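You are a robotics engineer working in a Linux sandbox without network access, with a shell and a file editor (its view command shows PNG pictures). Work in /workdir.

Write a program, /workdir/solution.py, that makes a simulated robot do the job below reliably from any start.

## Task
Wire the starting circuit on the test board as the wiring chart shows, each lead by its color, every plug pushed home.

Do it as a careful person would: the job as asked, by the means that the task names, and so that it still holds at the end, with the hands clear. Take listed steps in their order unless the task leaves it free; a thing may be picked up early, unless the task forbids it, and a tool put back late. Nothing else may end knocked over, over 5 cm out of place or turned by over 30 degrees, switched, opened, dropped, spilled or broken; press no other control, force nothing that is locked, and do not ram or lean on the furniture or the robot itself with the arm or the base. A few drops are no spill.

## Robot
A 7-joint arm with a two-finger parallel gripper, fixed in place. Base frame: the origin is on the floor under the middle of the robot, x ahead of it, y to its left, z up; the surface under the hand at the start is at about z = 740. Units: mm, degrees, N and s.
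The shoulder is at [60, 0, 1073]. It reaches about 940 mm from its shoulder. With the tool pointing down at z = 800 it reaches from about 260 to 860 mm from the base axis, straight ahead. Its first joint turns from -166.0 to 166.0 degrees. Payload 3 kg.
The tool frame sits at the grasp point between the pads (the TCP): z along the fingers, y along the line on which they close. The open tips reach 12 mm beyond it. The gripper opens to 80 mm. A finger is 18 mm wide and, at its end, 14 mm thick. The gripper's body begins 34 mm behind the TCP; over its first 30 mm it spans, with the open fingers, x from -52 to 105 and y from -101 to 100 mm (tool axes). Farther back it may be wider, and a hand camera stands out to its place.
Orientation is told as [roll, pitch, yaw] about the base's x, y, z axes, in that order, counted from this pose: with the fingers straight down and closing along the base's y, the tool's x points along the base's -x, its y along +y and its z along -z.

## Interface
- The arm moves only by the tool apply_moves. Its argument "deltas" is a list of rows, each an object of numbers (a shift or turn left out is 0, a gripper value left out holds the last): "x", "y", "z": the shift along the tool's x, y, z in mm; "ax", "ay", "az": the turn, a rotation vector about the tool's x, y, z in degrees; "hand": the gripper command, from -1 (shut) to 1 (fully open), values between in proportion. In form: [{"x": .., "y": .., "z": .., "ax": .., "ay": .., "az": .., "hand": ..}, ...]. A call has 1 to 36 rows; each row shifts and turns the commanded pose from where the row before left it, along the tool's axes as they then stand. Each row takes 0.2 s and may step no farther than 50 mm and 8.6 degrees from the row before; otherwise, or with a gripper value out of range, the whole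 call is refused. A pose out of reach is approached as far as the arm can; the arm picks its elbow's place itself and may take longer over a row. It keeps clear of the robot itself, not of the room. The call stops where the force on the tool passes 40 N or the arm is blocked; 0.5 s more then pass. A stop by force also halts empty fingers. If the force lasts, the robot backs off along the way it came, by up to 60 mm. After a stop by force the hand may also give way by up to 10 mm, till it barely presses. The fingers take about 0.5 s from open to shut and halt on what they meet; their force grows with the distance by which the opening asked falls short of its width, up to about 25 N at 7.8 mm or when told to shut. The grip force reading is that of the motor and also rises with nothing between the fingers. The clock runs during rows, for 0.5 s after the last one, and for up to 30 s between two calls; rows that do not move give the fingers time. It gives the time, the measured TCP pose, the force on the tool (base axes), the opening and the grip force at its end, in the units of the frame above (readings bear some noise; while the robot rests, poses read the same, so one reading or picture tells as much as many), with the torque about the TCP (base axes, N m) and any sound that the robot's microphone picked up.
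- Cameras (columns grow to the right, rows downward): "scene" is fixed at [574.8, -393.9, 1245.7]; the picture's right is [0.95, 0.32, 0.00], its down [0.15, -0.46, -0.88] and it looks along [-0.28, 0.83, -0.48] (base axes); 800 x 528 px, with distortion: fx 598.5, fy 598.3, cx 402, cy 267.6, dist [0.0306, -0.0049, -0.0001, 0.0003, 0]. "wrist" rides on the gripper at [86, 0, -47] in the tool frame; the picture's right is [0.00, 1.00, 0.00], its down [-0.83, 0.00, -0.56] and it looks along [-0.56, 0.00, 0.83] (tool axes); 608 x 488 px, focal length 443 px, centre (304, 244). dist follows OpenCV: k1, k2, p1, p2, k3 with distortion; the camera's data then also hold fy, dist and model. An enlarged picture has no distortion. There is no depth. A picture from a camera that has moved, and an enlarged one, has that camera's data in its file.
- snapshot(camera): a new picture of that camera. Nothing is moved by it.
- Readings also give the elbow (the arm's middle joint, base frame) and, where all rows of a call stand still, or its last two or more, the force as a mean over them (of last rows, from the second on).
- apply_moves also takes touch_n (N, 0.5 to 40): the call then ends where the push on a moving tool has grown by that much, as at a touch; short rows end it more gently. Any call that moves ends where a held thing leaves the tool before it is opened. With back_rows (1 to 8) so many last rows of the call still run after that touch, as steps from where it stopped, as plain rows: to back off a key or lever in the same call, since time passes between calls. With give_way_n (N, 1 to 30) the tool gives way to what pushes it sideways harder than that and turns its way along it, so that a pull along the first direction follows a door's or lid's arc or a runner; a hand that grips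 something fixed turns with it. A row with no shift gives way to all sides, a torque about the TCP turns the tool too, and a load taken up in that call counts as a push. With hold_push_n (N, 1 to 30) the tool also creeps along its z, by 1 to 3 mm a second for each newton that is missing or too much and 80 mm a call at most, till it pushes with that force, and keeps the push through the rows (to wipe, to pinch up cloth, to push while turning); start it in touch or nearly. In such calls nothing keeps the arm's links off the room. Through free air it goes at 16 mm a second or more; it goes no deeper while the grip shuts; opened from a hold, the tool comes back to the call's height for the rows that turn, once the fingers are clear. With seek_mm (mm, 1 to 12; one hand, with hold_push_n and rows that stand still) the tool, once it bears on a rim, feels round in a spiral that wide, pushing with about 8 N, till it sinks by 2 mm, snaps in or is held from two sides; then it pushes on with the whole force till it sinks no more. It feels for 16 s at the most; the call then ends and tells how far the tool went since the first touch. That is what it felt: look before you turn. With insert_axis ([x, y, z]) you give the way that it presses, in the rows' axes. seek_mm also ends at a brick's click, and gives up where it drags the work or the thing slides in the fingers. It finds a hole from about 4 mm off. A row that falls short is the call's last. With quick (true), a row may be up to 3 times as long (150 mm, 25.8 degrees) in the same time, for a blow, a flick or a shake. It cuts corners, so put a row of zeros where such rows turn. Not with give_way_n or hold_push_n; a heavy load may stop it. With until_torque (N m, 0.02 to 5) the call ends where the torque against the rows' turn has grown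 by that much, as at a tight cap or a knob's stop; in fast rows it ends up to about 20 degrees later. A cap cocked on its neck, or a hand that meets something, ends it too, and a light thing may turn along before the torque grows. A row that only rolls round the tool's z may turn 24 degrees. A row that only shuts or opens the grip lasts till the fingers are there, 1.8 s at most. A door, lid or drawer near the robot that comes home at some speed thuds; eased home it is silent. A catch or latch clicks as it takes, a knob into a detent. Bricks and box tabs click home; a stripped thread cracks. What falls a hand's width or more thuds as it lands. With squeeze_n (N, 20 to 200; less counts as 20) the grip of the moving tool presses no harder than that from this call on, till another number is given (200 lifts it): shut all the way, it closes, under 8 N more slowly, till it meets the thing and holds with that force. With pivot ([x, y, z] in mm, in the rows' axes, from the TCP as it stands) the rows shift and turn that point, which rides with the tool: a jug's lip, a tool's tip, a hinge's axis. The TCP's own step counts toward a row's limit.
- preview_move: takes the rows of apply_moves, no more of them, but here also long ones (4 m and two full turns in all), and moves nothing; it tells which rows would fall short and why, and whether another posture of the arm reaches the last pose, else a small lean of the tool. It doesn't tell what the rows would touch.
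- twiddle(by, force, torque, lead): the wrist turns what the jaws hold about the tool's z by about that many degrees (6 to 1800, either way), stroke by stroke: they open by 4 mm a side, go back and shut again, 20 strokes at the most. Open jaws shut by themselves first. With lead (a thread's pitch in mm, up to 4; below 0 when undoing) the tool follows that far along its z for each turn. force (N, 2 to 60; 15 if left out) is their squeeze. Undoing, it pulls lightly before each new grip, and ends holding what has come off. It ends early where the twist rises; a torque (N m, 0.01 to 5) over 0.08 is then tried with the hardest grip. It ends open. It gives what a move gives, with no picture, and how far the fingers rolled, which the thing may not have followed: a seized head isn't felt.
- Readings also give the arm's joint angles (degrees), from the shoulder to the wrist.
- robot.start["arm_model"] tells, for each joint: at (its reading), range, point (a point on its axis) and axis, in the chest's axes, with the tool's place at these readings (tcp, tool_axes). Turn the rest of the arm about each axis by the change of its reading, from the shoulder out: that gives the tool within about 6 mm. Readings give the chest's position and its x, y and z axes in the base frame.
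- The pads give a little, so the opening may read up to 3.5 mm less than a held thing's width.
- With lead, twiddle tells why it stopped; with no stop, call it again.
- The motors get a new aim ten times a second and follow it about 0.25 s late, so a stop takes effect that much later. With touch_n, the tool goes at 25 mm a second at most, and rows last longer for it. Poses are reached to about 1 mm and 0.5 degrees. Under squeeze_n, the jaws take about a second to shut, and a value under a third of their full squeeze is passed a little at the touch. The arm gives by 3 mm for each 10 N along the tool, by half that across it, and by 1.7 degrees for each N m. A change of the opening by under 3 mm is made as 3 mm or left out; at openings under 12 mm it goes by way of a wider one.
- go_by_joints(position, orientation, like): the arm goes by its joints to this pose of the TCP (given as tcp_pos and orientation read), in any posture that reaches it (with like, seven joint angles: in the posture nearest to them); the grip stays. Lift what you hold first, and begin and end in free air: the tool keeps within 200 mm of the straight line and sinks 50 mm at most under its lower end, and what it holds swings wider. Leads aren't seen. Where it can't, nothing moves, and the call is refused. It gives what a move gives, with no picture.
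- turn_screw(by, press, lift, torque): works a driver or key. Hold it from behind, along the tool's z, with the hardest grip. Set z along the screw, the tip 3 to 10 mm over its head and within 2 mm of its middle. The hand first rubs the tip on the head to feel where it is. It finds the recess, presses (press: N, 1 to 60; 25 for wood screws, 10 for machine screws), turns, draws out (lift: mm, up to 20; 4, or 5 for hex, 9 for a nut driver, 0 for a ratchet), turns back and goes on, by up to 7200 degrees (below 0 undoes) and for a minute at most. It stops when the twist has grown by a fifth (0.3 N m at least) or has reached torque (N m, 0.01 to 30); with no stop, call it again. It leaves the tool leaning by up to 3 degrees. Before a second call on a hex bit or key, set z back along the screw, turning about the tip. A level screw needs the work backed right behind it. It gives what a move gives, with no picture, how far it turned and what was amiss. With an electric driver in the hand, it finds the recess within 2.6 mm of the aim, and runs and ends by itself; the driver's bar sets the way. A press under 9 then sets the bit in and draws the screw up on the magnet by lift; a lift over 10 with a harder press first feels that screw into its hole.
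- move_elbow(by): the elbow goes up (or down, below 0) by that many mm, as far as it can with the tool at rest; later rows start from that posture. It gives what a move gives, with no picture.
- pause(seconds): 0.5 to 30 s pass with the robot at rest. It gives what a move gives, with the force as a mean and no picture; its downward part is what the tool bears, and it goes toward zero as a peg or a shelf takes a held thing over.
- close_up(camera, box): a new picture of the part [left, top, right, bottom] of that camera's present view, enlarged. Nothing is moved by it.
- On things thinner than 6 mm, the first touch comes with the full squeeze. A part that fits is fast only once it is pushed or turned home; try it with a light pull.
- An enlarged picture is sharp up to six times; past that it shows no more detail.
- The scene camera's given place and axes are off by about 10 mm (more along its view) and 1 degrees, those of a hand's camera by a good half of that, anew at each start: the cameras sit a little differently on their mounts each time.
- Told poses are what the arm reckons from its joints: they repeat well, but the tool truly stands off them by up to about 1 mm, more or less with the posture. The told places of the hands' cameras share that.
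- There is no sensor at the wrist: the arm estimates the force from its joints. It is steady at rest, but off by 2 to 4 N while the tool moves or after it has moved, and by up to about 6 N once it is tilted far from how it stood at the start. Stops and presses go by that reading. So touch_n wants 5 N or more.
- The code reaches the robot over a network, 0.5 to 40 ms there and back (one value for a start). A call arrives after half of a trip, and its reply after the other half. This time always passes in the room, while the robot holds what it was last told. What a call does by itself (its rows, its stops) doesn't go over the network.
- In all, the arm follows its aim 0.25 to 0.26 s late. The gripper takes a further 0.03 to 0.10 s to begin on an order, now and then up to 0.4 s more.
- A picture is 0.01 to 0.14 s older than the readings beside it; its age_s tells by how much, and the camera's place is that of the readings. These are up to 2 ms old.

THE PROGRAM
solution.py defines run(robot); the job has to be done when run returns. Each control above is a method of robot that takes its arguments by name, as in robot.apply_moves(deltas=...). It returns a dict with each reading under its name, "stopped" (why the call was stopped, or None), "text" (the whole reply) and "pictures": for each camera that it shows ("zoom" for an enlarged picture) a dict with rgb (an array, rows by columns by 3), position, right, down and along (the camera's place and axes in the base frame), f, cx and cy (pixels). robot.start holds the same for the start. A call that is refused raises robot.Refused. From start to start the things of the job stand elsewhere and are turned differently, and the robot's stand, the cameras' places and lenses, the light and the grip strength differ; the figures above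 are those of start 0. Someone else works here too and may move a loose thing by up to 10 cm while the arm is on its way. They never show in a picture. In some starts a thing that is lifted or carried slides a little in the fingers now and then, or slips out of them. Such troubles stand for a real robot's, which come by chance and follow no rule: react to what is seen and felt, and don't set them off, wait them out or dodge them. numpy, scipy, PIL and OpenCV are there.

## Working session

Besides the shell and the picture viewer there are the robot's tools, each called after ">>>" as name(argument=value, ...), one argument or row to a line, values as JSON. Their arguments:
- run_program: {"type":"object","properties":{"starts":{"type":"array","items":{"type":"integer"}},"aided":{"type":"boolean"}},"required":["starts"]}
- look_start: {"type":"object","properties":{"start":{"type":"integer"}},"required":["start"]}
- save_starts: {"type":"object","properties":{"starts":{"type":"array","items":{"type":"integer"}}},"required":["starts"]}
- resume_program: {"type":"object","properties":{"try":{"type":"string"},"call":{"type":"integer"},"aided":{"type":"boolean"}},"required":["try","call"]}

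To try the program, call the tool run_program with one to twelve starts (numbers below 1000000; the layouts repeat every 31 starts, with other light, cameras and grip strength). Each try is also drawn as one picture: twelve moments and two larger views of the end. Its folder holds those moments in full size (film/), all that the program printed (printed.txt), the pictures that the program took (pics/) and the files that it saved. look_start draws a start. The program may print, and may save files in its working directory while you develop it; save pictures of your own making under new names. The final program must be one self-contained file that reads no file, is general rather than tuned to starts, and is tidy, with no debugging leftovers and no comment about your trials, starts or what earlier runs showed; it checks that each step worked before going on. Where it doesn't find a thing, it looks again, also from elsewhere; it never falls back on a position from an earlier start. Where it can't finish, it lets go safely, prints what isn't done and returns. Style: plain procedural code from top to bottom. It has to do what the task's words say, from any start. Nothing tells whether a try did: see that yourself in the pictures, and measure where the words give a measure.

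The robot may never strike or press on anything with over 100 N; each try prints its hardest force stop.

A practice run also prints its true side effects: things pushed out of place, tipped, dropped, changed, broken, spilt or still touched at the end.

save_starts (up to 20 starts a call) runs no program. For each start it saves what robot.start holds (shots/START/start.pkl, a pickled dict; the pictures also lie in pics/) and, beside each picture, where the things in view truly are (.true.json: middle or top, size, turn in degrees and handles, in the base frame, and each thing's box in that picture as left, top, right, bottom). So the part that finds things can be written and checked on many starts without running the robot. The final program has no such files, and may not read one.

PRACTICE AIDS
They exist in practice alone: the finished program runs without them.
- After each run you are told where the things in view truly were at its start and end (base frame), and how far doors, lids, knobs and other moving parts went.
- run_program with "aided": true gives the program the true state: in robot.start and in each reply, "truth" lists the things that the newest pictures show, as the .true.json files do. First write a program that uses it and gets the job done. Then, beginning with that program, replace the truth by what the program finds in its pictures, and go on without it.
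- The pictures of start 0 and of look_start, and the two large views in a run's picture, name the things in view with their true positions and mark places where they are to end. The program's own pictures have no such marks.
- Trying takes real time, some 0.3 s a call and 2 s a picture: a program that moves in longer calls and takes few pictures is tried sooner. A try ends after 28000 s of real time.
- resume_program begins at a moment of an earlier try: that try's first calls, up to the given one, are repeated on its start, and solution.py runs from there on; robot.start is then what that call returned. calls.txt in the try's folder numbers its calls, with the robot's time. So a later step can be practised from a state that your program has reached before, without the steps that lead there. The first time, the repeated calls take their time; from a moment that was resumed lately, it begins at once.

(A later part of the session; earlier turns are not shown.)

```bash
cd /workdir && cat src/70_act.py
```

```text
# ---------------------------------------------------------------- taking and laying down

def holding(job):
    return 8.5 < job["reading"]["grip_width"] < 17.5


def settle(job, goal):
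    """Moves to goal and takes out what is left of the arm's error."""
    arrived = move(job, goal, step=10)
    for _ in range(2):
        if arrived and np.linalg.norm(goal[0] - tool_pose(job)[0]) > 0.5:
            arrived = move(job, goal)
    return arrived


def two_views(job, pose, opening):
    """Views from a place beside pose and from pose, where the hand then is; None if it cannot get there."""
    sides = [(pose[0] + side * toward(pose[1] + 90) + 20 * UP, *pose[1:]) for side in (-55, 55)]
    if not travel(job, max(sides, key=lambda side: min(room_at(job, fixed_solids(job), *side, opening))), opening=opening):
        return None
    first = photograph(job)
    return [first, photograph(job)] if move(job, pose) else None


def look_closely(job, colour, plug, pose, opening):
    """Measures a plug from close by; None if it no longer lies there."""
    views = two_views(job, pose, opening)
    if views is None:
        return None
    near = [seen for seen in find_plugs(job, views[1], bench_maps(job, views[1]), colour, plug, 30)
            if np.linalg.norm(seen[:3] - plug[:3]) < 14 and abs(wrap(seen[3] - plug[3])) < 20]
    if not near:
        dbg("take: not seen")  # DBG
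        return None
    score, fitted = fit_plug(views, near[0])
    dbg("   close", score, to_board(job["board"], fitted[:3]), wrap(fitted[3] - job["board"][3]), "rise", fitted[4])  # DBG
    if "truth" in job["robot"].start:  # DBG
        T = min((x for x in job["robot"].snapshot(camera="wrist")["truth"] if "plug" in x["name"]), key=lambda x: np.linalg.norm(x["centre"] - fitted[:3]))  # DBG
        dbg("   true ", (T["centre"] - fitted[:3]) @ spin(fitted[3]), T["centre"][2], T.get("tilt"), T.get("foot_top_z"))  # DBG
    fitted[4] *= abs(fitted[4]) > 3
    resting = job["board"][2] + 6 - 0.21 * min(fitted[4], 0)
    fitted[2] = max(resting, fitted[2] - 1)
    return fitted if score > 0.35 else near[0]


def take(job, colour, plug, grip=PLUGGING):
    """Grips a plug; gives the grasp, or None."""
    found = look_closely(job, colour, plug, look_pose(grasp_of(job, plug, grip)), 26)
    if found is not None:
        grasp = grasp_of(job, found, grip)
        if move(job, raised(grasp, 22)) and move(job, raised(grasp, 5), step=6) and settle(job, grasp):
            set_grip(job, 0)
            if holding(job):
                job["loose"][colour] = [other for other in job["loose"][colour] if np.linalg.norm(other[:3] - plug[:3]) > 8]
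                return grasp
        dbg("take: missed", job["reading"]["grip_width"])  # DBG
        set_grip(job, 26)
        shift(job, 40 * UP)
    job["missed"].append((plug[:3], grip))
    return None


def take_cable(job, colour):
    """Grips a lead by a clear stretch of its cable; gives the grip, or None."""
    for (rough, grip), _ in zip(cable_grasps(job, colour), range(4)):
        job["missed"].append((rough[:3], grip))
        views = two_views(job, look_pose(grasp_of(job, rough, grip)), 26)
        score, stretch = fit_cable(job, views, colour, rough) if views else (0.0, None)
        dbg("cable", score, stretch, grip)  # DBG
        if score > 0.4:
            grasp = raised(grasp_of(job, stretch, grip), -4)
            if move(job, raised(grasp, 22), opening=14) and move(job, grasp, step=5) and 1.5 < set_grip(job, 0) < 24:
                return squared(grip)
            set_grip(job, 26)
            shift(job, 40 * UP)
    return None


def put_down(job, place):
    """Lowers the held plug to place, or until it bears, and lets go."""
    if move(job, raised(place, 12), step=15):
        move(job, raised(place, 0.5), step=3, touch_n=8)
    set_grip(job, 24)
    shift(job, 50 * UP, step=15)


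def shift_plug(job, colour, plug, grip, spot):
    """Lays a plug at another spot of the bench."""
    job["tried"].append(spot[:3])
    start, place = take(job, colour, plug, grip), grasp_of(job, spot, squared(grip))
    if start is not None:
        line = to_board(job["board"], np.linspace(start[0], place[0], 30))
        height = 130 if inside(PLATE, line, 45).any() else 35
        move(job, raised(start, height), raised(place, height), step=20)
        put_down(job, place)
        job["loose"][colour].append(spot)


def hang(job):
    """Lifts the held plug till its whole lead hangs clear."""
    position, heading, tilt = tool_state(job)
    swing = swing_of(position, heading, tilt)
    top = np.append(position[:2], job["board"][2] + HANG) - 0.8 * tilt * toward(heading)
    top[:2] *= min(1.0, 620 / np.linalg.norm(top[:2]))
    return move(job, (position + 50 * UP, heading, tilt), swung(top - (HANG - 250) * UP, swing, 0.2 * tilt), swung(top, swing, 0), step=25)


def lay_lead(job, hover, lane):
    """Lands the hanging plug in a lane and goes on to above hover."""
    if not move(job, landing_pose(job, hover, lane), step=22):
        return False
    raise_elbow(job)
    job["reading"] = job["robot"].pause(seconds=1.5)
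    return move(job, (np.append(hover[0][:2], job["board"][2] + 185), hover[1], -10), raised(hover, 45), step=15)


def arch(job, grasp, socket, hover, veer):
    """Goals from a grasp to above hover.  The plug rises far out, turned by veer about the socket of its lead,
    so that the cable is lifted rather than dragged under the board's fittings; then it passes high over that socket."""
    anchor = from_board(job["board"], SOCKETS[socket])
    root, out = anchor + 40 * UP, toward(bearing(grasp[0] - anchor) + veer)
    radius, swing = TETHER - 35, swing_of(*grasp)
    far = anchor * [1, 1, 0] + np.clip(np.linalg.norm((grasp[0] - anchor)[:2]), 215, 260) * out + job["board"][2] * UP
    rising = [swung(far + 70 * UP, swing, 40), swung(far + 190 * UP, swing, 28)]
    top = np.append(hover[0][:2], root[2] + np.sqrt(radius ** 2 - np.linalg.norm((hover[0] - anchor)[:2]) ** 2))
    return [raised(grasp, 30), *[goal for goal in rising if min(room_at(job, fixed_solids(job), *goal, 12)) > 4],
            swung(root + (radius + 20) * 0.707 * (out + UP), swing, 15), swung(root + radius * UP, swing, 0), (top, hover[1], 0)]


def carry_over(job, grasp, socket, hover):
    """Carries a lead's second plug to above hover, and tries to one side and the other if the cable catches.

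    Gives the way that it took, or None with the plug back above the grasp.
    """
    for veer in (0, -35, 35):
        way = arch(job, grasp, socket, hover, veer)
        if move(job, *way[:-1], step=22, touch_n=14):
            return way if move(job, way[-1], step=22) else None
        dbg("snag", veer)  # DBG
        dbg_scene(job, "snag")  # DBG
        below = [goal for goal in way[1:-1] if goal[0][2] < tool_pose(job)[0][2] - 10]
        if not holding(job) or not move(job, *below[::-1], way[0], step=22):
            break
    return None


# ---------------------------------------------------------------- plugging in

IN_HAND = [244, 278, 404, 438]


def push(job, home, rim):
    """Pushes the pin down, and once it is in the hole rocks the plug upright wherever it jams.

    Ends with the load taken off: (snapped, depth reached).
    """
    def depth():
        return home[0][2] + PIN - tool_pose(job)[0][2]

    job["heard"], asked, goal = "", depth(), rim + 4
    side, sides, sway = (tool_pose(job)[0] - home[0]) @ toward(home[1]), [0.5, 3.0, -2.0, 5.0, -4.0, 0.5], 0.0
    for count in range(12):
        done = shift(job, (asked - goal) * UP + sway * toward(home[1]), step=2)
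        asked, sway = goal if done else depth(), 0.0
        jammed = asked - depth() > 3
        dbg("   step", (tool_pose(job)[0] - home[0]) @ toward(home[1]), depth(), asked)  # DBG
        if "snap" in job["heard"] or not done or depth() > PIN + 4 or depth() < rim + (2.3 if count else 0.6) or jammed and not sides:
            break
        if jammed and count:
            sway = sides.pop(0) - side
            side += sway
        goal = rim + 6 if depth() < rim + 2.3 else depth() + 5.5 + 0.2 * count
    reached = depth()
    dbg("probe", (tool_pose(job)[0] - home[0]) @ spin(tool_state(job)[1]), "asked", asked, job["heard"], job["reading"]["force"])  # DBG
    shift(job, max(0.0, asked - reached) * UP, step=3)
    return "snap" in job["heard"], reached


def push_home(job, socket, heading, hold):
    """Feels for the hole, each miss ruling out the places near it, and pushes the plug in until it snaps."""
    home, misses = seat_pose(job, socket, heading, hold), []
    along, across = np.meshgrid(np.arange(-12, 9.1, 0.25), np.arange(-3.5, 3.6, 0.25))
    holes = home[0] + along[..., None] * toward(heading) + across[..., None] * toward(heading + 90)
    belief = np.exp(-0.5 * ((along + 0.6 + 0.45 * hold[3]) / 1.6) ** 2) + 0.2 * np.exp(-0.5 * ((along + 0.9 + 0.2 * hold[3]) / 3.6) ** 2)
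    belief *= np.exp(-0.5 * (across / 0.6) ** 2)
    for _ in range(8):
        aim = holes.reshape(-1, 3)[cv2.GaussianBlur(belief, (0, 0), 3.5).argmax()]
        if not settle(job, (aim + (PIN + 2.5) * UP, *home[1:])) or not holding(job):
            return False
        snapped, depth = push(job, home, min(misses, default=0.3 + 0.005 * hold[3] ** 2))
        if snapped or depth > 5:
            return snapped
        misses.append(depth)
        miss = np.linalg.norm((holes - tool_pose(job)[0])[..., :2], axis=2)
        belief = cv2.GaussianBlur(belief * (0.03 + ramp(miss, 1.0, 2.0)), (0, 0), 1.0)
        shift(job, max(1.0, depth + 2.5) * UP, step=5)
    return False


def insert(job, socket, heading):
    """From above a socket, sees how the plug sits in the fingers and pushes it home; else it comes back up."""
    hover = seat_pose(job, socket, heading, NOMINAL_HOLD, HOVER)
    high = fit_hold(photograph(job, IN_HAND))
    dbg("high", *high)  # DBG
    if move(job, hover, step=15) and holding(job):
        low = fit_hold(photograph(job, IN_HAND))
        score, hold = high if high[0] > low[0] + 0.03 and low[0] < 0.94 else low
        dbg("hold", score, hold, "low", *low)  # DBG
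        dbg_scene(job, "hover " + socket)  # DBG
        if score > 0.7 and hold[0] > 15.5 and push_home(job, socket, heading, hold):
            job["seated"][socket] = heading
            return True
    if holding(job):
        shift(job, (hover[0][2] - tool_pose(job)[0][2]) * UP, step=6)
    else:
        let_go(job)
    return False


def let_go(job):
    """Opens and draws the hand back, out from under the cable, before it rises.

    If a cable holds the hand back, the hand leans over forward so that the cable slides off it.
    """
    set_grip(job, 23)
    (position, heading, tilt), back = tool_state(job), -tool_pose(job)[1][:, 2]
    length = next((length for length in (125, 105, 85)
                   if min(room_at(job, [chart_solid(job["chart"])], position + length * back, heading, tilt, 23)) > 8), 60)
    swing, clear = swing_of(position, heading, tilt), (position + length * back, heading, tilt)
    for away, aside in ((80, 0), (60, 50), (60, -50), (20, 0)):
        top = np.append(clear[0][:2], max(clear[0][2], job["board"][2] + CRUISE)), clear[1], max(clear[2], -20)
        if move(job, clear, top, step=12, touch_n=9) or not job["reading"]["stopped"]:
            break
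        dbg("hooked", away, aside); dbg_scene(job, "hooked")  # DBG
        clear = swung(position + spin(heading) @ [away, aside, 60], swing, 45)
        move(job, (position + 50 * back, heading, tilt), clear, step=12)
        dbg_scene(job, "tipped")  # DBG
    if tool_pose(job)[0][2] < top[0][2] - 10:
        rise(job, top)


def lay_aside(job, colour, grip, near):
    """Lays the lead in the hand out straight on a free part of the bench."""
    job["loose"][colour] = []
    plan = plan_laying(job, colour, grip, near)
    dbg("aside", grip, plan and (to_board(job["board"], plan[1][:3]).round().tolist(), round(wrap(plan[1][3] - job["board"][3]))))  # DBG
    if plan is None:
        set_grip(job, 24)
        return
    landing, spot = plan
    job["tried"].append(spot[:3])
    job["loose"][colour], place = [spot], grasp_of(job, spot, grip)
    if hang(job) and move(job, landing, step=22):
        job["reading"] = job["robot"].pause(seconds=1.5)
        move(job, raised(place, 80), step=18)
    put_down(job, raised(place, 2))


def clear_lead(job, colour, plugs):
    """Takes a loose lead in whatever way there is room for, and lays it where a plug can be taken for plugging in."""
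    for plug in plugs:
        for grip in usable_grips(job, plug, MOVING, -1.0)[:1]:
            if take(job, colour, plug, grip):
                lay_aside(job, colour, squared(grip), plug[:3])
            return True
    grip = take_cable(job, colour)
    if grip:
        lay_aside(job, colour, grip, tool_pose(job)[0])
    return grip is not None


def seat_first(job, colour, plan):
    """Plugs in the held plug of a lead that is free at its other end, and leaves that end in its lane."""
    socket, heading, lane = plan
    dbg("plan", socket, heading - job["board"][3], lane - job["board"][3])  # DBG
    spot = lane_spot(job, socket, lane, LANE)
    job["loose"][colour], job["lane"] = [spot], lane
    if hang(job) and lay_lead(job, seat_pose(job, socket, heading, NOMINAL_HOLD, HOVER), lane) and insert(job, socket, heading):
        let_go(job)
    elif holding(job):
        lay_aside(job, colour, PLUGGING, spot[:3])


def seat_second(job, colour, plug, anchor):
    """Plugs in the free plug of a lead whose other plug is seated; if that fails, lays it back."""
    socket = next(name for name in CHART[colour] if name != anchor)
    values = heading_values(job, socket, job["seated"])
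    grasp = take(job, colour, plug) if values else None
    if grasp is None:
        return
    # The cable falls away from the hand, and is out of the way in front of the board.
    behind = 4 * toward(job["board"][3] + 90) + 2 * toward(job["board"][3] + bearing(np.subtract(SOCKETS[socket], SOCKETS[anchor])))
    heading, job["lane"] = max(values, key=lambda heading: values[heading] + behind @ toward(heading)), None
    dbg("plan", socket, heading - job["board"][3], values[heading])  # DBG
    hover = seat_pose(job, socket, heading, NOMINAL_HOLD, HOVER)
    way = carry_over(job, grasp, anchor, hover)
    if way:
        raise_elbow(job)
        if move(job, raised(hover, 45), step=22) and insert(job, socket, heading):
            let_go(job)
            dbg_scene(job, "done")  # DBG
        elif holding(job):
            move(job, raised(hover, 45), *way[::-1], step=22)
    if socket not in job["seated"] and holding(job):
        put_down(job, raised(grasp, 2))
        job["loose"][colour] = [plug]


def unplug(job, socket):
    """Pulls a seated plug out, gripped as it was put in; True if the hand then holds it."""
    seat = seat_pose(job, socket, job["seated"][socket], NOMINAL_HOLD)
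    behind = seat[0] - 60 * attitude(*seat[1:])[:, 2], *seat[1:]
    if travel(job, behind, opening=27) and move(job, seat, step=8):
        set_grip(job, 0)
        if holding(job) and shift(job, HOVER * UP, step=4) and holding(job):
            del job["seated"][socket]
            job["popped"] = False
            return True
    let_go(job)
    return False


def start_over(job, colour, socket):
    """Pulls a lead's only seated plug out and lays the lead anew."""
    dbg("unplug", socket)  # DBG
    if unplug(job, socket):
        job["failed"] += [] if job["lane"] is None else [(socket, job["lane"])]
        plan = plan_lead(job, colour)
        if plan:
            seat_first(job, colour, plan)
        else:
            lay_aside(job, colour, PLUGGING, tool_pose(job)[0])


def empty_sockets(job, colour):
    return [name for name in CHART[colour] if name not in job["seated"]]


def wire(job, colour):
    """Plugs in both ends of a lead; stops early if a plug is heard to pop out."""
    job["tried"], job["missed"], job["lane"], stalled = [], [], None, 0
    for _ in range(12):
        empty = empty_sockets(job, colour)
        if not empty or job["popped"]:
            return
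        anchor = next((name for name in CHART[colour] if name not in empty), None)
        goal = from_board(job["board"], SOCKETS[empty[0]])
        seen = sorted(survey(job, colour, len(empty)), key=lambda sight: sight[1] + 0.02 * np.linalg.norm(sight[0][:3] - goal))
        dbg("== wire", colour, empty, [round(way) for _, way in seen], "t", job["reading"]["t"])  # DBG
        ready = [plug for plug, blocked in seen if blocked < 15 and usable_grips(job, plug, [PLUGGING])]
        stalled = stalled + 1 if anchor else 0
        if anchor and ready and stalled < 6:
            seat_second(job, colour, ready[0], anchor)
        elif anchor:
            plan = plan_shift(job, seen[0][0], anchor) if seen and stalled < 4 else None
            dbg("shift", plan and (to_board(job["board"], seen[0][0][:3]).round().tolist(), round(wrap(seen[0][0][3] - job["board"][3])), plan[0], to_board(job["board"], plan[1][:3]).round().tolist(), round(wrap(plan[1][3] - job["board"][3]))))  # DBG
            if plan:
                shift_plug(job, colour, seen[0][0], *plan)
            else:
                start_over(job, colour, anchor)
                stalled = 0
        elif ready:
            plan = plan_lead(job, colour)
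            if plan is None:
                return
            if take(job, colour, ready[0]):
                seat_first(job, colour, plan)
        elif not clear_lead(job, colour, [plug for plug, _ in seen]):
            return
```

```bash
cd /workdir && cat src/80_check.py src/90_run.py src/15_dbg.py
```

```text
# ---------------------------------------------------------------- checking the board

def socket_views(job):
    """For each socket that was filled, enlarged slanting views of it from several sides."""
    views = {name: [] for name in job["seated"]}
    for side in (-140, -90, -40, 30, 100):
        swing = wrap(job["board"][3] + side - bearing(job["board"]) - 180, 45)
        goals = (viewpoint(job, from_board(job["board"], [0, 0, 50]), 310, swing, tilt) for tilt in (-15, -8, 0))
        goal = next((goal for goal in goals if min(room_at(job, fixed_solids(job), *goal, 80)) > 8), None)
        if goal is None or not travel(job, goal, opening=80):
            continue
        whole = photograph(job)
        for name in views:
            pixel = project(whole, from_board(job["board"], SOCKETS[name]) + 18 * UP)
            if np.all((pixel > [61, 49]) & (pixel < [547, 439])):
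                views[name].append(photograph(job, [*(pixel - [60, 48]), *(pixel + [60, 48])], steady=True))
                dbg("   zoom", name, side, DBG["n"])  # DBG
    return views


def standing_outline(eye, foot, yaw):
    """Points on the ends of an upright plug's body and on its sides as eye sees them, and their outward directions."""
    axes, half, points, normals = spin(yaw), np.array([4.5, 4.5, BODY / 2 - 1.5]), [], []
    sight = (eye - foot - BODY / 2 * UP) @ axes
    for edge, one, other in ((0, 1, 2), (1, 2, 0), (2, 0, 1)):
        for side in (-1, 1):
            middle = np.zeros(3)
            middle[[one, other]] = side * np.sign(sight[[one, other]]) * [1, -1] * half[[one, other]]
            normal = np.cross(np.eye(3)[edge], sight)
            normal *= np.sign(normal @ middle) / np.linalg.norm(normal)
            points += [middle + 1.5 * normal + share * half[edge] * np.eye(3)[edge] for share in np.linspace(-1, 1, 10)]
            normals += [normal] * 10
    return foot + BODY / 2 * UP + np.array(points) @ axes.T, np.array(normals) @ axes.T


def plug_height(job, socket, views):
    """How far the plug in a socket stands above home: (how sharply its outline shows there, height)."""
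    foot = from_board(job["board"], SOCKETS[socket])
    images = [cv2.GaussianBlur(log_colours(view), (0, 0), 1.2) for view in views]

    def best_of(yaws, shifts):
        scores = np.zeros((len(yaws), len(shifts)))
        for view, image in zip(views, images):
            points, normals = np.moveaxis([standing_outline(view["eye"], foot, yaw) for yaw in yaws], 1, 0)
            inner, outer = (sample(image, project(view, (points + gap * normals)[:, None] + shifts[:, None])) for gap in (-0.35, 0.35))
            scores += np.sqrt(np.minimum(np.linalg.norm(inner - outer, axis=3) / 0.6, 1.0)).mean(2) / len(views)
        row, column = np.unravel_index(scores.argmax(), scores.shape)
        return scores.max(), yaws[row], shifts[column]

    near = [-0.5, 0, 0.5]
    _, yaw, offset = best_of(np.arange(0, 90, 8), np.array([(x, y, z) for x in near for y in near for z in np.arange(-2, 12, 0.5)]))
    near = np.arange(-0.6, 0.7, 0.2)
    score, _, offset = best_of(yaw + np.array([-4, 0, 4]), offset + [(x, y, z) for x in near for y in near for z in near])
    return score, offset[2]


def press(job, socket):
    """Grips a seated plug from above and pushes it home; gives how far it sank, or None if there is no plug."""
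    solids = fixed_solids(dict(job, seated=[name for name in job["seated"] if name != socket]))
    top = from_board(job["board"], SOCKETS[socket]) + (BODY + 1) * UP

    def value(goal):
        fingers, hand, margin = room_at(job, solids, *goal, 24)
        askew = abs(wrap(4 * (goal[1] - job["seated"][socket]))) / 4
        return min(2 * fingers, hand, margin - 3, 14) + 0.05 * min(hand, margin, 40) - 0.1 * askew

    goal, sunk = max(((top, job["board"][3] + turn, 0.0) for turn in range(0, 360, 10)), key=value), PIN
    dbg("from above", socket, goal[1] - job["board"][3], value(goal))  # DBG
    if travel(job, raised(goal, 120), opening=24) and move(job, raised(goal, 6), step=8) and settle(job, goal):
        set_grip(job, 0)
        sunk = push_further(job) if holding(job) else None
        dbg("pressed", socket, sunk, job["reading"]["grip_width"])  # DBG
    set_grip(job, 22)
    shift(job, 130 * UP, step=10)
    return sunk


def push_further(job):
    """Pushes the held plug down until it stops, takes the load off and gives how far it sank."""
    start, asked, sunk = tool_pose(job)[0][2], 0.0, 0.0
    while asked - sunk < 5.5 and sunk < PIN and shift(job, (asked - sunk - 7.5) * UP, step=1.5):
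        asked, sunk = sunk + 7.5, start - tool_pose(job)[0][2]
    shift(job, max(0.0, asked - sunk) * UP, step=3)
    return sunk


def check_board(job):
    """Looks at every plug that was put in, presses those that stand high and strikes off those that are out.

    Gives the sockets whose plugs it could not confirm to be home.
    """
    felt, doubtful = [], []
    for attempt in range(4):
        job["popped"] = False
        seen = {name: plug_height(job, name, views) if views else (0.0, 0.0) for name, views in socket_views(job).items()}
        level = np.clip(np.percentile([height for score, height in seen.values() if score > 0.65] or [0], 35), -0.2, 0.6)
        dbg_truth(job, True); dbg("check", level, {name: "%.2f %.1f" % (score, height - level) for name, (score, height) in seen.items()})  # DBG
        doubtful = [name for name, (score, height) in seen.items()
                    if (score < 0.65 or height - level > 0.7) and (name not in felt or height - level > 1.5 and score > 0.65)]
        if not doubtful or attempt == 3:
            break
        for name in doubtful:
            sunk = press(job, name)
            if sunk is None:
                del job["seated"][name]
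            elif sunk < 1.0:
                felt.append(name)
    return doubtful

# ---------------------------------------------------------------- the job

def new_job(robot):
    start = robot.start
    job = {"robot": robot, "reading": start, "heard": "", "popped": False, "mount": np.zeros(6), "seated": {}, "failed": [], "missed": [], "tried": [],
           "loose": {colour: [] for colour in CHART}, "top": np.zeros(MAP.shape[:2], bool),
           "map": {name: np.zeros(MAP.shape[:2], bool) for name in ("wood", *CHART)}}
    job["shoulder"] = np.add(start["chest position"], start["arm_model"]["point"][0])
    job["limits"] = np.array(start["arm_model"]["range"])
    position, axes = tool_pose(job)
    wrist = start["pictures"]["wrist"]
    job["eye"], job["gaze"] = axes.T @ (wrist["position"] - position), axes.T @ wrist["along"]
    return job


def wire_all(job):
    """Wires lead after lead and checks the board; gives the sockets whose plugs may not be home."""
    for station in from_board(job["board"], STATIONS[:3]):
        view = look_down(job, station, 450)
        if view is not None:
            chart_bench(job, view, bench_maps(job, view))
    failures, doubtful = dict.fromkeys(CHART, 0), None
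    for _ in range(20):
        todo = [colour for colour in CHART if empty_sockets(job, colour) and failures[colour] < 3]
        if todo and not job["popped"]:
            colour, doubtful = min(todo, key=failures.get), None
            wire(job, colour)
            failures[colour] += bool(empty_sockets(job, colour)) and not job["popped"]
        elif doubtful is None or job["popped"]:
            doubtful = check_board(job)
        else:
            break
    return list(job["seated"]) if doubtful is None else doubtful


def run(robot):
    job = new_job(robot)
    if not (locate_board(job) and locate_chart(job)):
        print("Nothing is wired: the board or the chart was not found.")
        return
    doubtful = wire_all(job)
    set_grip(job, 80)
    position, heading, _ = tool_state(job)
    rise(job, (np.append(position[:2], job["board"][2] + 340), heading, 0.0))
    dbg_scene(job, "end")  # DBG
    empty = [name for name in SOCKETS if name not in job["seated"]]
    if empty or doubtful:
        print("Not done. Empty sockets:", ", ".join(empty) or "none", "- plugs that may not be home:", ", ".join(doubtful) or "none")
    else:
        print("All five leads are wired and every plug is home.")
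import gzip, pickle, time  # DBG
DBG = {"n": 0, "log": open("log.txt", "w")}  # DBG
def dbg(*a):  # DBG
    print(*[np.round(x, 2).tolist() if isinstance(x, (np.ndarray, float, np.floating)) else x for x in a], file=DBG["log"], flush=True)  # DBG
def dbg_move(job, rows, options):  # DBG
    r = job["reading"]; p, h, t = tool_state(job)  # DBG
    dbg("   mv t=%.1f n=%d" % (r["t"], len(rows)), np.round(to_board(job["board"], p) if "board" in job else p, 1), "sw %.0f tilt %.0f" % (swing_of(p, h, t), t), "F", r["force"], "w", r["grip_width"], np.round(r["joint angles"]).astype(int).tolist(), r.get("heard", ""), (r["stopped"] or "")[:90])  # DBG
    if job["seated"] and len(rows) > 2: dbg_truth(job)  # DBG
def dbg_truth(job, show=False):  # DBG
    if "truth" not in job["robot"].start: return  # DBG
    T = job["robot"].snapshot(camera="scene")["truth"]  # DBG
    old = DBG.setdefault("z", {})  # DBG
    for x in T:  # DBG
        if "chart" in x["name"]:  # DBG
            if np.linalg.norm(np.subtract(DBG.setdefault("chart", x["centre"]), x["centre"])) > 2: dbg("CHART MOVED", DBG["chart"], x["centre"]); DBG["chart"] = x["centre"]  # DBG
    for name in job["seated"]:  # DBG
        colour = next(c for c in CHART if name in CHART[c]); home = from_board(job["board"], SOCKETS[name]); home[2] = 740 + SOCKETS[name][2] + 7.5  # DBG
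        x = min((x for x in T if colour in x["name"] and "plug" in x["name"]), key=lambda x: np.linalg.norm(x["centre"] - home), default=None)  # DBG
        if x is None or np.linalg.norm(x["centre"] - home) > 38:  # DBG
            if show: dbg("TRUE", name, "unseen")  # DBG
            continue  # DBG
        z = (x["centre"][2] + sum(x["foot_top_z"])) / 3 - home[2]  # DBG
        if show: dbg("TRUE", name, z, x["yaw"], x.get("tilt"))  # DBG
        elif abs(z - old.get(name, 0)) > 0.9: dbg("LIFT", name, z); old[name] = z; dbg_scene(job, "lift " + name)  # DBG
def dbg_picture(job, picture):  # DBG
    DBG["n"] += 1  # DBG
    truth = None  # DBG
    gzip.open("v%03d.pkl" % DBG["n"], "wb", 1).write(pickle.dumps(dict(pic={k: v for k, v in picture.items() if k != "rgb"}, reading={k: v for k, v in job["reading"].items() if k != "pictures"}, job={k: v for k, v in job.items() if k in ("board", "mount", "chart", "seated", "loose", "grasp", "shoulder", "limits", "map", "top")})))  # DBG
    cv2.imwrite("v%03d.png" % DBG["n"], picture["rgb"][..., ::-1])  # DBG
    dbg("   pic", DBG["n"])  # DBG
def dbg_scene(job, label):  # DBG
    if "scene" not in DBG:  # DBG
        view = make_view(job["robot"].start["pictures"]["scene"])  # DBG
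        px = project(view, from_board(job["board"], [(u, v, z) for u in (-400, 400) for v in (-150, 100) for z in (0, 300)]))  # DBG
        DBG["scene"] = [int(max(0, px[:, 0].min())), int(max(0, px[:, 1].min())), int(min(799, px[:, 0].max())), int(min(527, px[:, 1].max()))]  # DBG
    DBG["s"] = DBG.get("s", 0) + 1  # DBG
    im = job["robot"].close_up(camera="scene", box=DBG["scene"])["pictures"]["zoom"]["rgb"][..., ::-1].copy()  # DBG
    cv2.putText(im, "%d %s" % (DBG["s"], label), (8, 28), 0, 0.9, (255, 255, 0), 2)  # DBG
    cv2.imwrite("s%03d.jpg" % DBG["s"], im)  # DBG
    dbg("   scene", DBG["s"], label)  # DBG
```

```bash
cd /workdir && cat src/30_board.py src/45_calib.py src/55_hold.py
```

```text
# ---------------------------------------------------------------- finding the board

def log_colours(view):
    return np.log(view["rgb"].astype(np.float32) + 8.0)


def box_points(box, inset, pitch):
    u, v = np.meshgrid(np.arange(box[0] + inset, box[1] - inset + 1, pitch),
                       np.arange(box[2] + inset, box[3] - inset + 1, pitch))
    return np.column_stack([u.ravel(), v.ravel(), np.full(u.size, box[4])]).astype(float)


def inside(box, points, margin=0.0):
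    return ((points[..., 0] > box[0] - margin) & (points[..., 0] < box[1] + margin)
            & (points[..., 1] > box[2] - margin) & (points[..., 1] < box[3] + margin))


def search_board(view):
    """Best match of the board's pattern of dark blocks, pale plate and wood: (score, board)."""
    logs = cv2.GaussianBlur(log_colours(view), (0, 0), 1.0)
    warmth, light = logs[..., 0] - logs[..., 2], logs.mean(2)
    wooden = warmth > np.percentile(warmth, 55)
    grey = ramp(warmth - np.median(warmth[wooden]), -0.25, -0.45)
    light = light - np.median(light[wooden])
    plate = box_points(PLATE, 6, 8)
    for box in DARK_BLOCKS + GREY_BLOCKS + FITTINGS:
        plate = plate[~inside(box, plate, 10)]
    rim = box_points((-195, 195, -115, 115, 6), 0, 10)
    groups = [(box_points(box, 5, 6), grey * ramp(light, -0.1, -0.35), 0.12) for box in DARK_BLOCKS]
    groups += [(box_points(box, 5, 6), grey * ramp(light, 0.45, 0.25), 0.08) for box in GREY_BLOCKS]
    groups += [(plate, grey * ramp(light, -0.05, 0.15), 0.26), (rim[~inside(PLATE, rim, 8)], 1 - grey, 0.22)]
    cell, reach = 5.0, 48
    grid = level_grid(BENCH_Z * UP, 1000, cell)
    maps = [sample(image.astype(np.float32), project(view, grid + points[0, 2] * UP)) for points, image, _ in groups]
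    facing, distance = bearing(np.moveaxis(grid, 2, 0)) - 90, np.hypot(grid[..., 0], grid[..., 1])
    best = (0.0, None)
    for yaw in range(-180, 180, 3):
        allowed = (np.abs(wrap(facing - yaw)) < 60) & (distance > 300) & (distance < 800) & (maps[0] + maps[-1] + maps[-2] > 0)
        if not allowed.any():
            continue
        total = 0.0
        for (points, _, weight), image in zip(groups, maps):
            kernel = np.zeros((2 * reach + 1, 2 * reach + 1), np.float32)
            cells = np.rint(points @ spin(yaw).T / cell).astype(int) + reach
            np.add.at(kernel, (cells[:, 1], cells[:, 0]), weight / len(points))
            total = total + cv2.filter2D(image, -1, kernel, borderType=cv2.BORDER_CONSTANT)
        top = np.unravel_index(np.argmax(total * allowed), total.shape)
        if total[top] > best[0]:
            best = (float(total[top]), np.append(grid[top], yaw))
    return best


# ---------------------------------------------------------------- measuring the board

def ring_response(view, middle, half, cell):
    """How well a socket's ring, brass or glaring white, fits at each point of a level grid round middle."""
    patch = sample(log_colours(view), project(view, level_grid(middle, half + 9, cell)), np.nan)
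    if np.isnan(patch).any():
        return np.zeros((2 * round(half / cell) + 1,) * 2, np.float32)
    radius = np.linalg.norm(level_grid(np.zeros(3), 9, cell), axis=2)
    ring, rest = (radius > 4.0) & (radius < 6.25), (radius < 3.6) | (radius > 6.6) & (radius < 8.0)
    kernel = (ring / ring.sum() - rest / rest.sum()).astype(np.float32)
    responses = [cv2.matchTemplate(ramp(tone - np.percentile(tone, 30), 0.05, full).astype(np.float32), kernel, cv2.TM_CCORR)
                 for tone, full in ((patch[..., 0] - patch[..., 2], 0.6), (patch.mean(2), 0.8))]
    return responses[0] if responses[0].max() > 0.4 else responses[1]


def find_ring(view, middle, half):
    """The pixel of the ring's middle, if one shows within half of where it is expected."""
    cell = 0.25
    response = ring_response(view, middle, half, cell)
    if response.max() < 0.4 or response.max() > response[1:-1, 1:-1].max():
        return None
    weight = np.maximum(response - 0.9 * response.max(), 0)
    return project(view, np.tensordot(weight, level_grid(middle, half, cell), 2) / weight.sum())


def sight_rings(job, view, half):
    """Sightings (view, socket, pixel) of the rings, all of them shifted alike by up to half."""
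    view = make_view(view, job["mount"])
    places = {name: from_board(job["board"], place) for name, place in SOCKETS.items()}
    votes = sum(cv2.GaussianBlur(cv2.dilate(np.maximum(ring_response(view, place, half, 0.5), 0) ** 2, np.ones((7, 7))), (0, 0), 2)
                for place in places.values())
    offset = level_grid(np.zeros(3), half, 0.5).reshape(-1, 3)[votes.argmax()]
    seen = [(view, name, find_ring(view, place + offset, 4)) for name, place in places.items()]
    return [sighting for sighting in seen if sighting[2] is not None]


def fit_board(job, height, doubt):
    """Fits the board's pose and the wrist camera's mount to the sightings; the bench is at height, give or take doubt."""
    def misses(values):
        rows = [(project(make_view(view, values[4:]), from_board(values[:4], SOCKETS[name])) - pixel)
                * np.linalg.norm(view["eye"] - job["board"][:3]) / view["f"] / 0.4 for view, name, pixel in job["sightings"]]
        return np.concatenate(rows + [values[4:7] / 6, values[7:] / 0.8, [(values[2] - height) / doubt]])

    fit = least_squares(misses, np.append(job["board"], job["mount"]), loss="soft_l1", x_scale=[1, 1, 1, .3, 1, 1, 1, .2, .2, .2])
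    job["board"], job["mount"] = fit.x[:4], fit.x[4:]
    return 0.4 * np.percentile(np.abs(fit.fun[:-7]), 80)


def locate_board(job):
    """Finds the board roughly, in the scene camera or else by sweeping the bench with the wrist camera."""
    robot = job["robot"]
    score, board = search_board(make_view(robot.snapshot(camera="scene")["pictures"]["scene"]))
    first = bearing(tool_pose(job)[0])
    targets = [board[:3]] if score > 0.55 else []
    targets += [520 * toward(first + turn) + BENCH_Z * UP for turn in (0, 35, -35, 70, -70)]
    for target in targets:
        goal = viewpoint(job, target, 470)
        if not (reset_posture(job, goal) or travel(job, goal)):
            continue
        score, board = search_board(photograph(job))
        dbg("board", score, board)  # DBG
        if score > 0.6:
            job["board"] = board
            if measure_board(job):
                return True
    return False


def measure_board(job):
    """Sights the sockets from several sides, which fixes both the board and the camera's mount."""
    views, job["sightings"] = [], []
    for u, distance, swing, tilt in ((0, 360, 0, 30), (-50, 290, -80, 20), (50, 290, 30, 50), (60, 250, 90, -10),
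                                     (0, 300, 170, 0), (-70, 250, 110, -15), (0, 240, -10, 10)):
        if travel(job, viewpoint(job, from_board(job["board"], [u, 0, 45]), distance, swing, tilt)):
            views.append(photograph(job))
            job["sightings"] += sight_rings(job, views[-1], 20)
            if len(job["sightings"]) < 4:
                return False
            error = fit_board(job, BENCH_Z, 3)
            dbg("rings", len(job["sightings"]), error, job["board"], job["mount"])  # DBG
    job["sightings"] = [sighting for view in views for sighting in sight_rings(job, view, 2)]
    return len(job["sightings"]) >= 25 and fit_board(job, BENCH_Z, 10) < 1.0


def locate_chart(job):
    """Finds the chart, which stands behind the board and which the hand has to keep off."""
    across, up = (g.ravel() for g in np.meshgrid(np.linspace(-1, 1, 15), np.linspace(0, 1, 9)))
    rim = (np.abs(across) == 1) | (up == 0) | (up == 1)
    foot, top = np.array(CHART_FACE, float)

    def face(grow):
        share = up[rim] + (2 * up[rim] - 1) * grow / np.linalg.norm(top - foot)
        return np.column_stack([across[rim] * (CHART_WIDTH / 2 + grow), foot + np.outer(share, top - foot)])

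    for u in (30, -60, 120):
        if not travel(job, viewpoint(job, from_board(job["board"], [u, 270, 90]), 560, 0, 2)):
            continue
        view = photograph(job)
        logs = log_colours(view)
        warmth = logs[..., 0] - logs[..., 2]
        paper = ramp(warmth - np.percentile(warmth, 75), -0.25, -0.45) * ramp(logs.mean(2) - np.median(logs), -0.3, 0.0)
        paper = cv2.GaussianBlur(paper.astype(np.float32), (0, 0), 2.0)
        feet = from_board(job["board"], [(a, b, 0) for a in range(-200, 201, 8) for b in range(200, 421, 6)])
        fits = []
        for yaw in job["board"][3] + np.arange(-30, 31, 2):
            inner, outer = (sample(paper, project(view, feet[:, None] + face(grow) @ spin(yaw).T), np.nan) for grow in (-6, 6))
            scores = np.nan_to_num(inner - outer).mean(1)
            fits.append((scores.max(), np.append(feet[scores.argmax()], yaw)))
        score, chart = max(fits, key=lambda fit: fit[0])
        dbg("chart", score, chart)  # DBG
        if score > 0.3:
            job["chart"] = chart
            return True
    return False



# ---------------------------------------------------------------- seeing the plug in the hand

# A hold tells where the root of the pin would be from the TCP if the plug sat straight (along the plug, across it
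# and toward the camera), and by how much the plug has pitched, pin toward the camera, about the pads' middle.
NOMINAL_HOLD = np.array([GRIP_BACK + BODY / 2, 0, -GRIP_RISE, 0])
PADS = np.array([3.0, 0, -GRIP_RISE])


def held_points(holds, points):
    """For each hold, where points of the plug, counted from the root of its pin, are in the tool's axes."""
    along, across, near = np.moveaxis(holds[:, None, :3] + points - PADS, 2, 0)
    cos, sin = np.cos(np.radians(holds[:, 3:])), np.sin(np.radians(holds[:, 3:]))
    return (np.stack([along * cos - near * sin, across, along * sin + near * cos], -1) + PADS) @ attitude(0, LEAN)


def held_outline(face_shows):
    """Points on the outline of a held plug and their outward directions; it differs if the body's end face shows."""
    rows = [(t, 2, 0, 0, 1) for t in np.arange(1.5, 7, 0.5)]
    rows += [(PIN - 2 + 2 * np.cos(a), 2 * np.sin(a), 0, np.cos(a), np.sin(a)) for a in np.radians(np.arange(5, 96, 10))]
    rows += [(0, y, 1.8 if face_shows else 4.5, 1, 0) for y in np.arange(0.1, 1.6, 0.2)]
    rows += [(0, y, -4.5 if face_shows else 4.5, 1, 0) for y in np.arange(2.5, 4.1, 0.2)]
    rows += [(t, 6, 4.2, 0, 1) for t in np.arange(-6, -2, 0.4)]
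    rows = np.vstack([rows, np.array(rows) * [1, -1, 1, 1, -1]])
    return rows[:, :3], np.column_stack([rows[:, 3:], np.zeros(len(rows))])


def fit_hold(view):
    """How the plug sits in the fingers: (the share of its outline that shows sharply there, hold)."""
    image = cv2.GaussianBlur(log_colours(view), (0, 0), 0.001 * view["f"])
    position, axes = view["tool"]
    outlines = held_outline(False), held_outline(True)

    def best_of(holds, gap):
        root, tip = np.moveaxis(held_points(holds, np.array([(0, 0, 0), (PIN, 0, 0)])) @ axes.T + position, 1, 0)
        face_shows = (((view["eye"] - root) * (tip - root)).sum(1) > 0)[:, None, None]
        points, normals = (np.where(face_shows, shown, hidden) for hidden, shown in zip(*outlines))
        inner, outer = (sample(image, project(view, held_points(holds, points + side * normals) @ axes.T + position)) for side in (-gap, gap))
        scores = np.sqrt(np.minimum(np.linalg.norm(inner - outer, axis=2) / (0.2 + 1.33 * gap), 1.0)).mean(1)
        scores += 0.005 * np.minimum(holds[:, 3], 0)
        return scores.max(), holds[scores.argmax()]

    straight = best_of(NOMINAL_HOLD + [(along, across, 0, 0) for along in np.arange(-9, 10, 0.2) for across in np.arange(-2, 2.1, 0.2)], 0.35)
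    pitched = best_of(straight[1] + [(along, across, 0, pitch) for along in np.arange(-2.5, 2.6, 0.12) for across in (-0.1, 0, 0.1)
                                     for pitch in range(-16, 23, 2)], 0.15)
    return pitched if pitched[0] > 0.875 else (min(straight[0], 0.875), straight[1])
```

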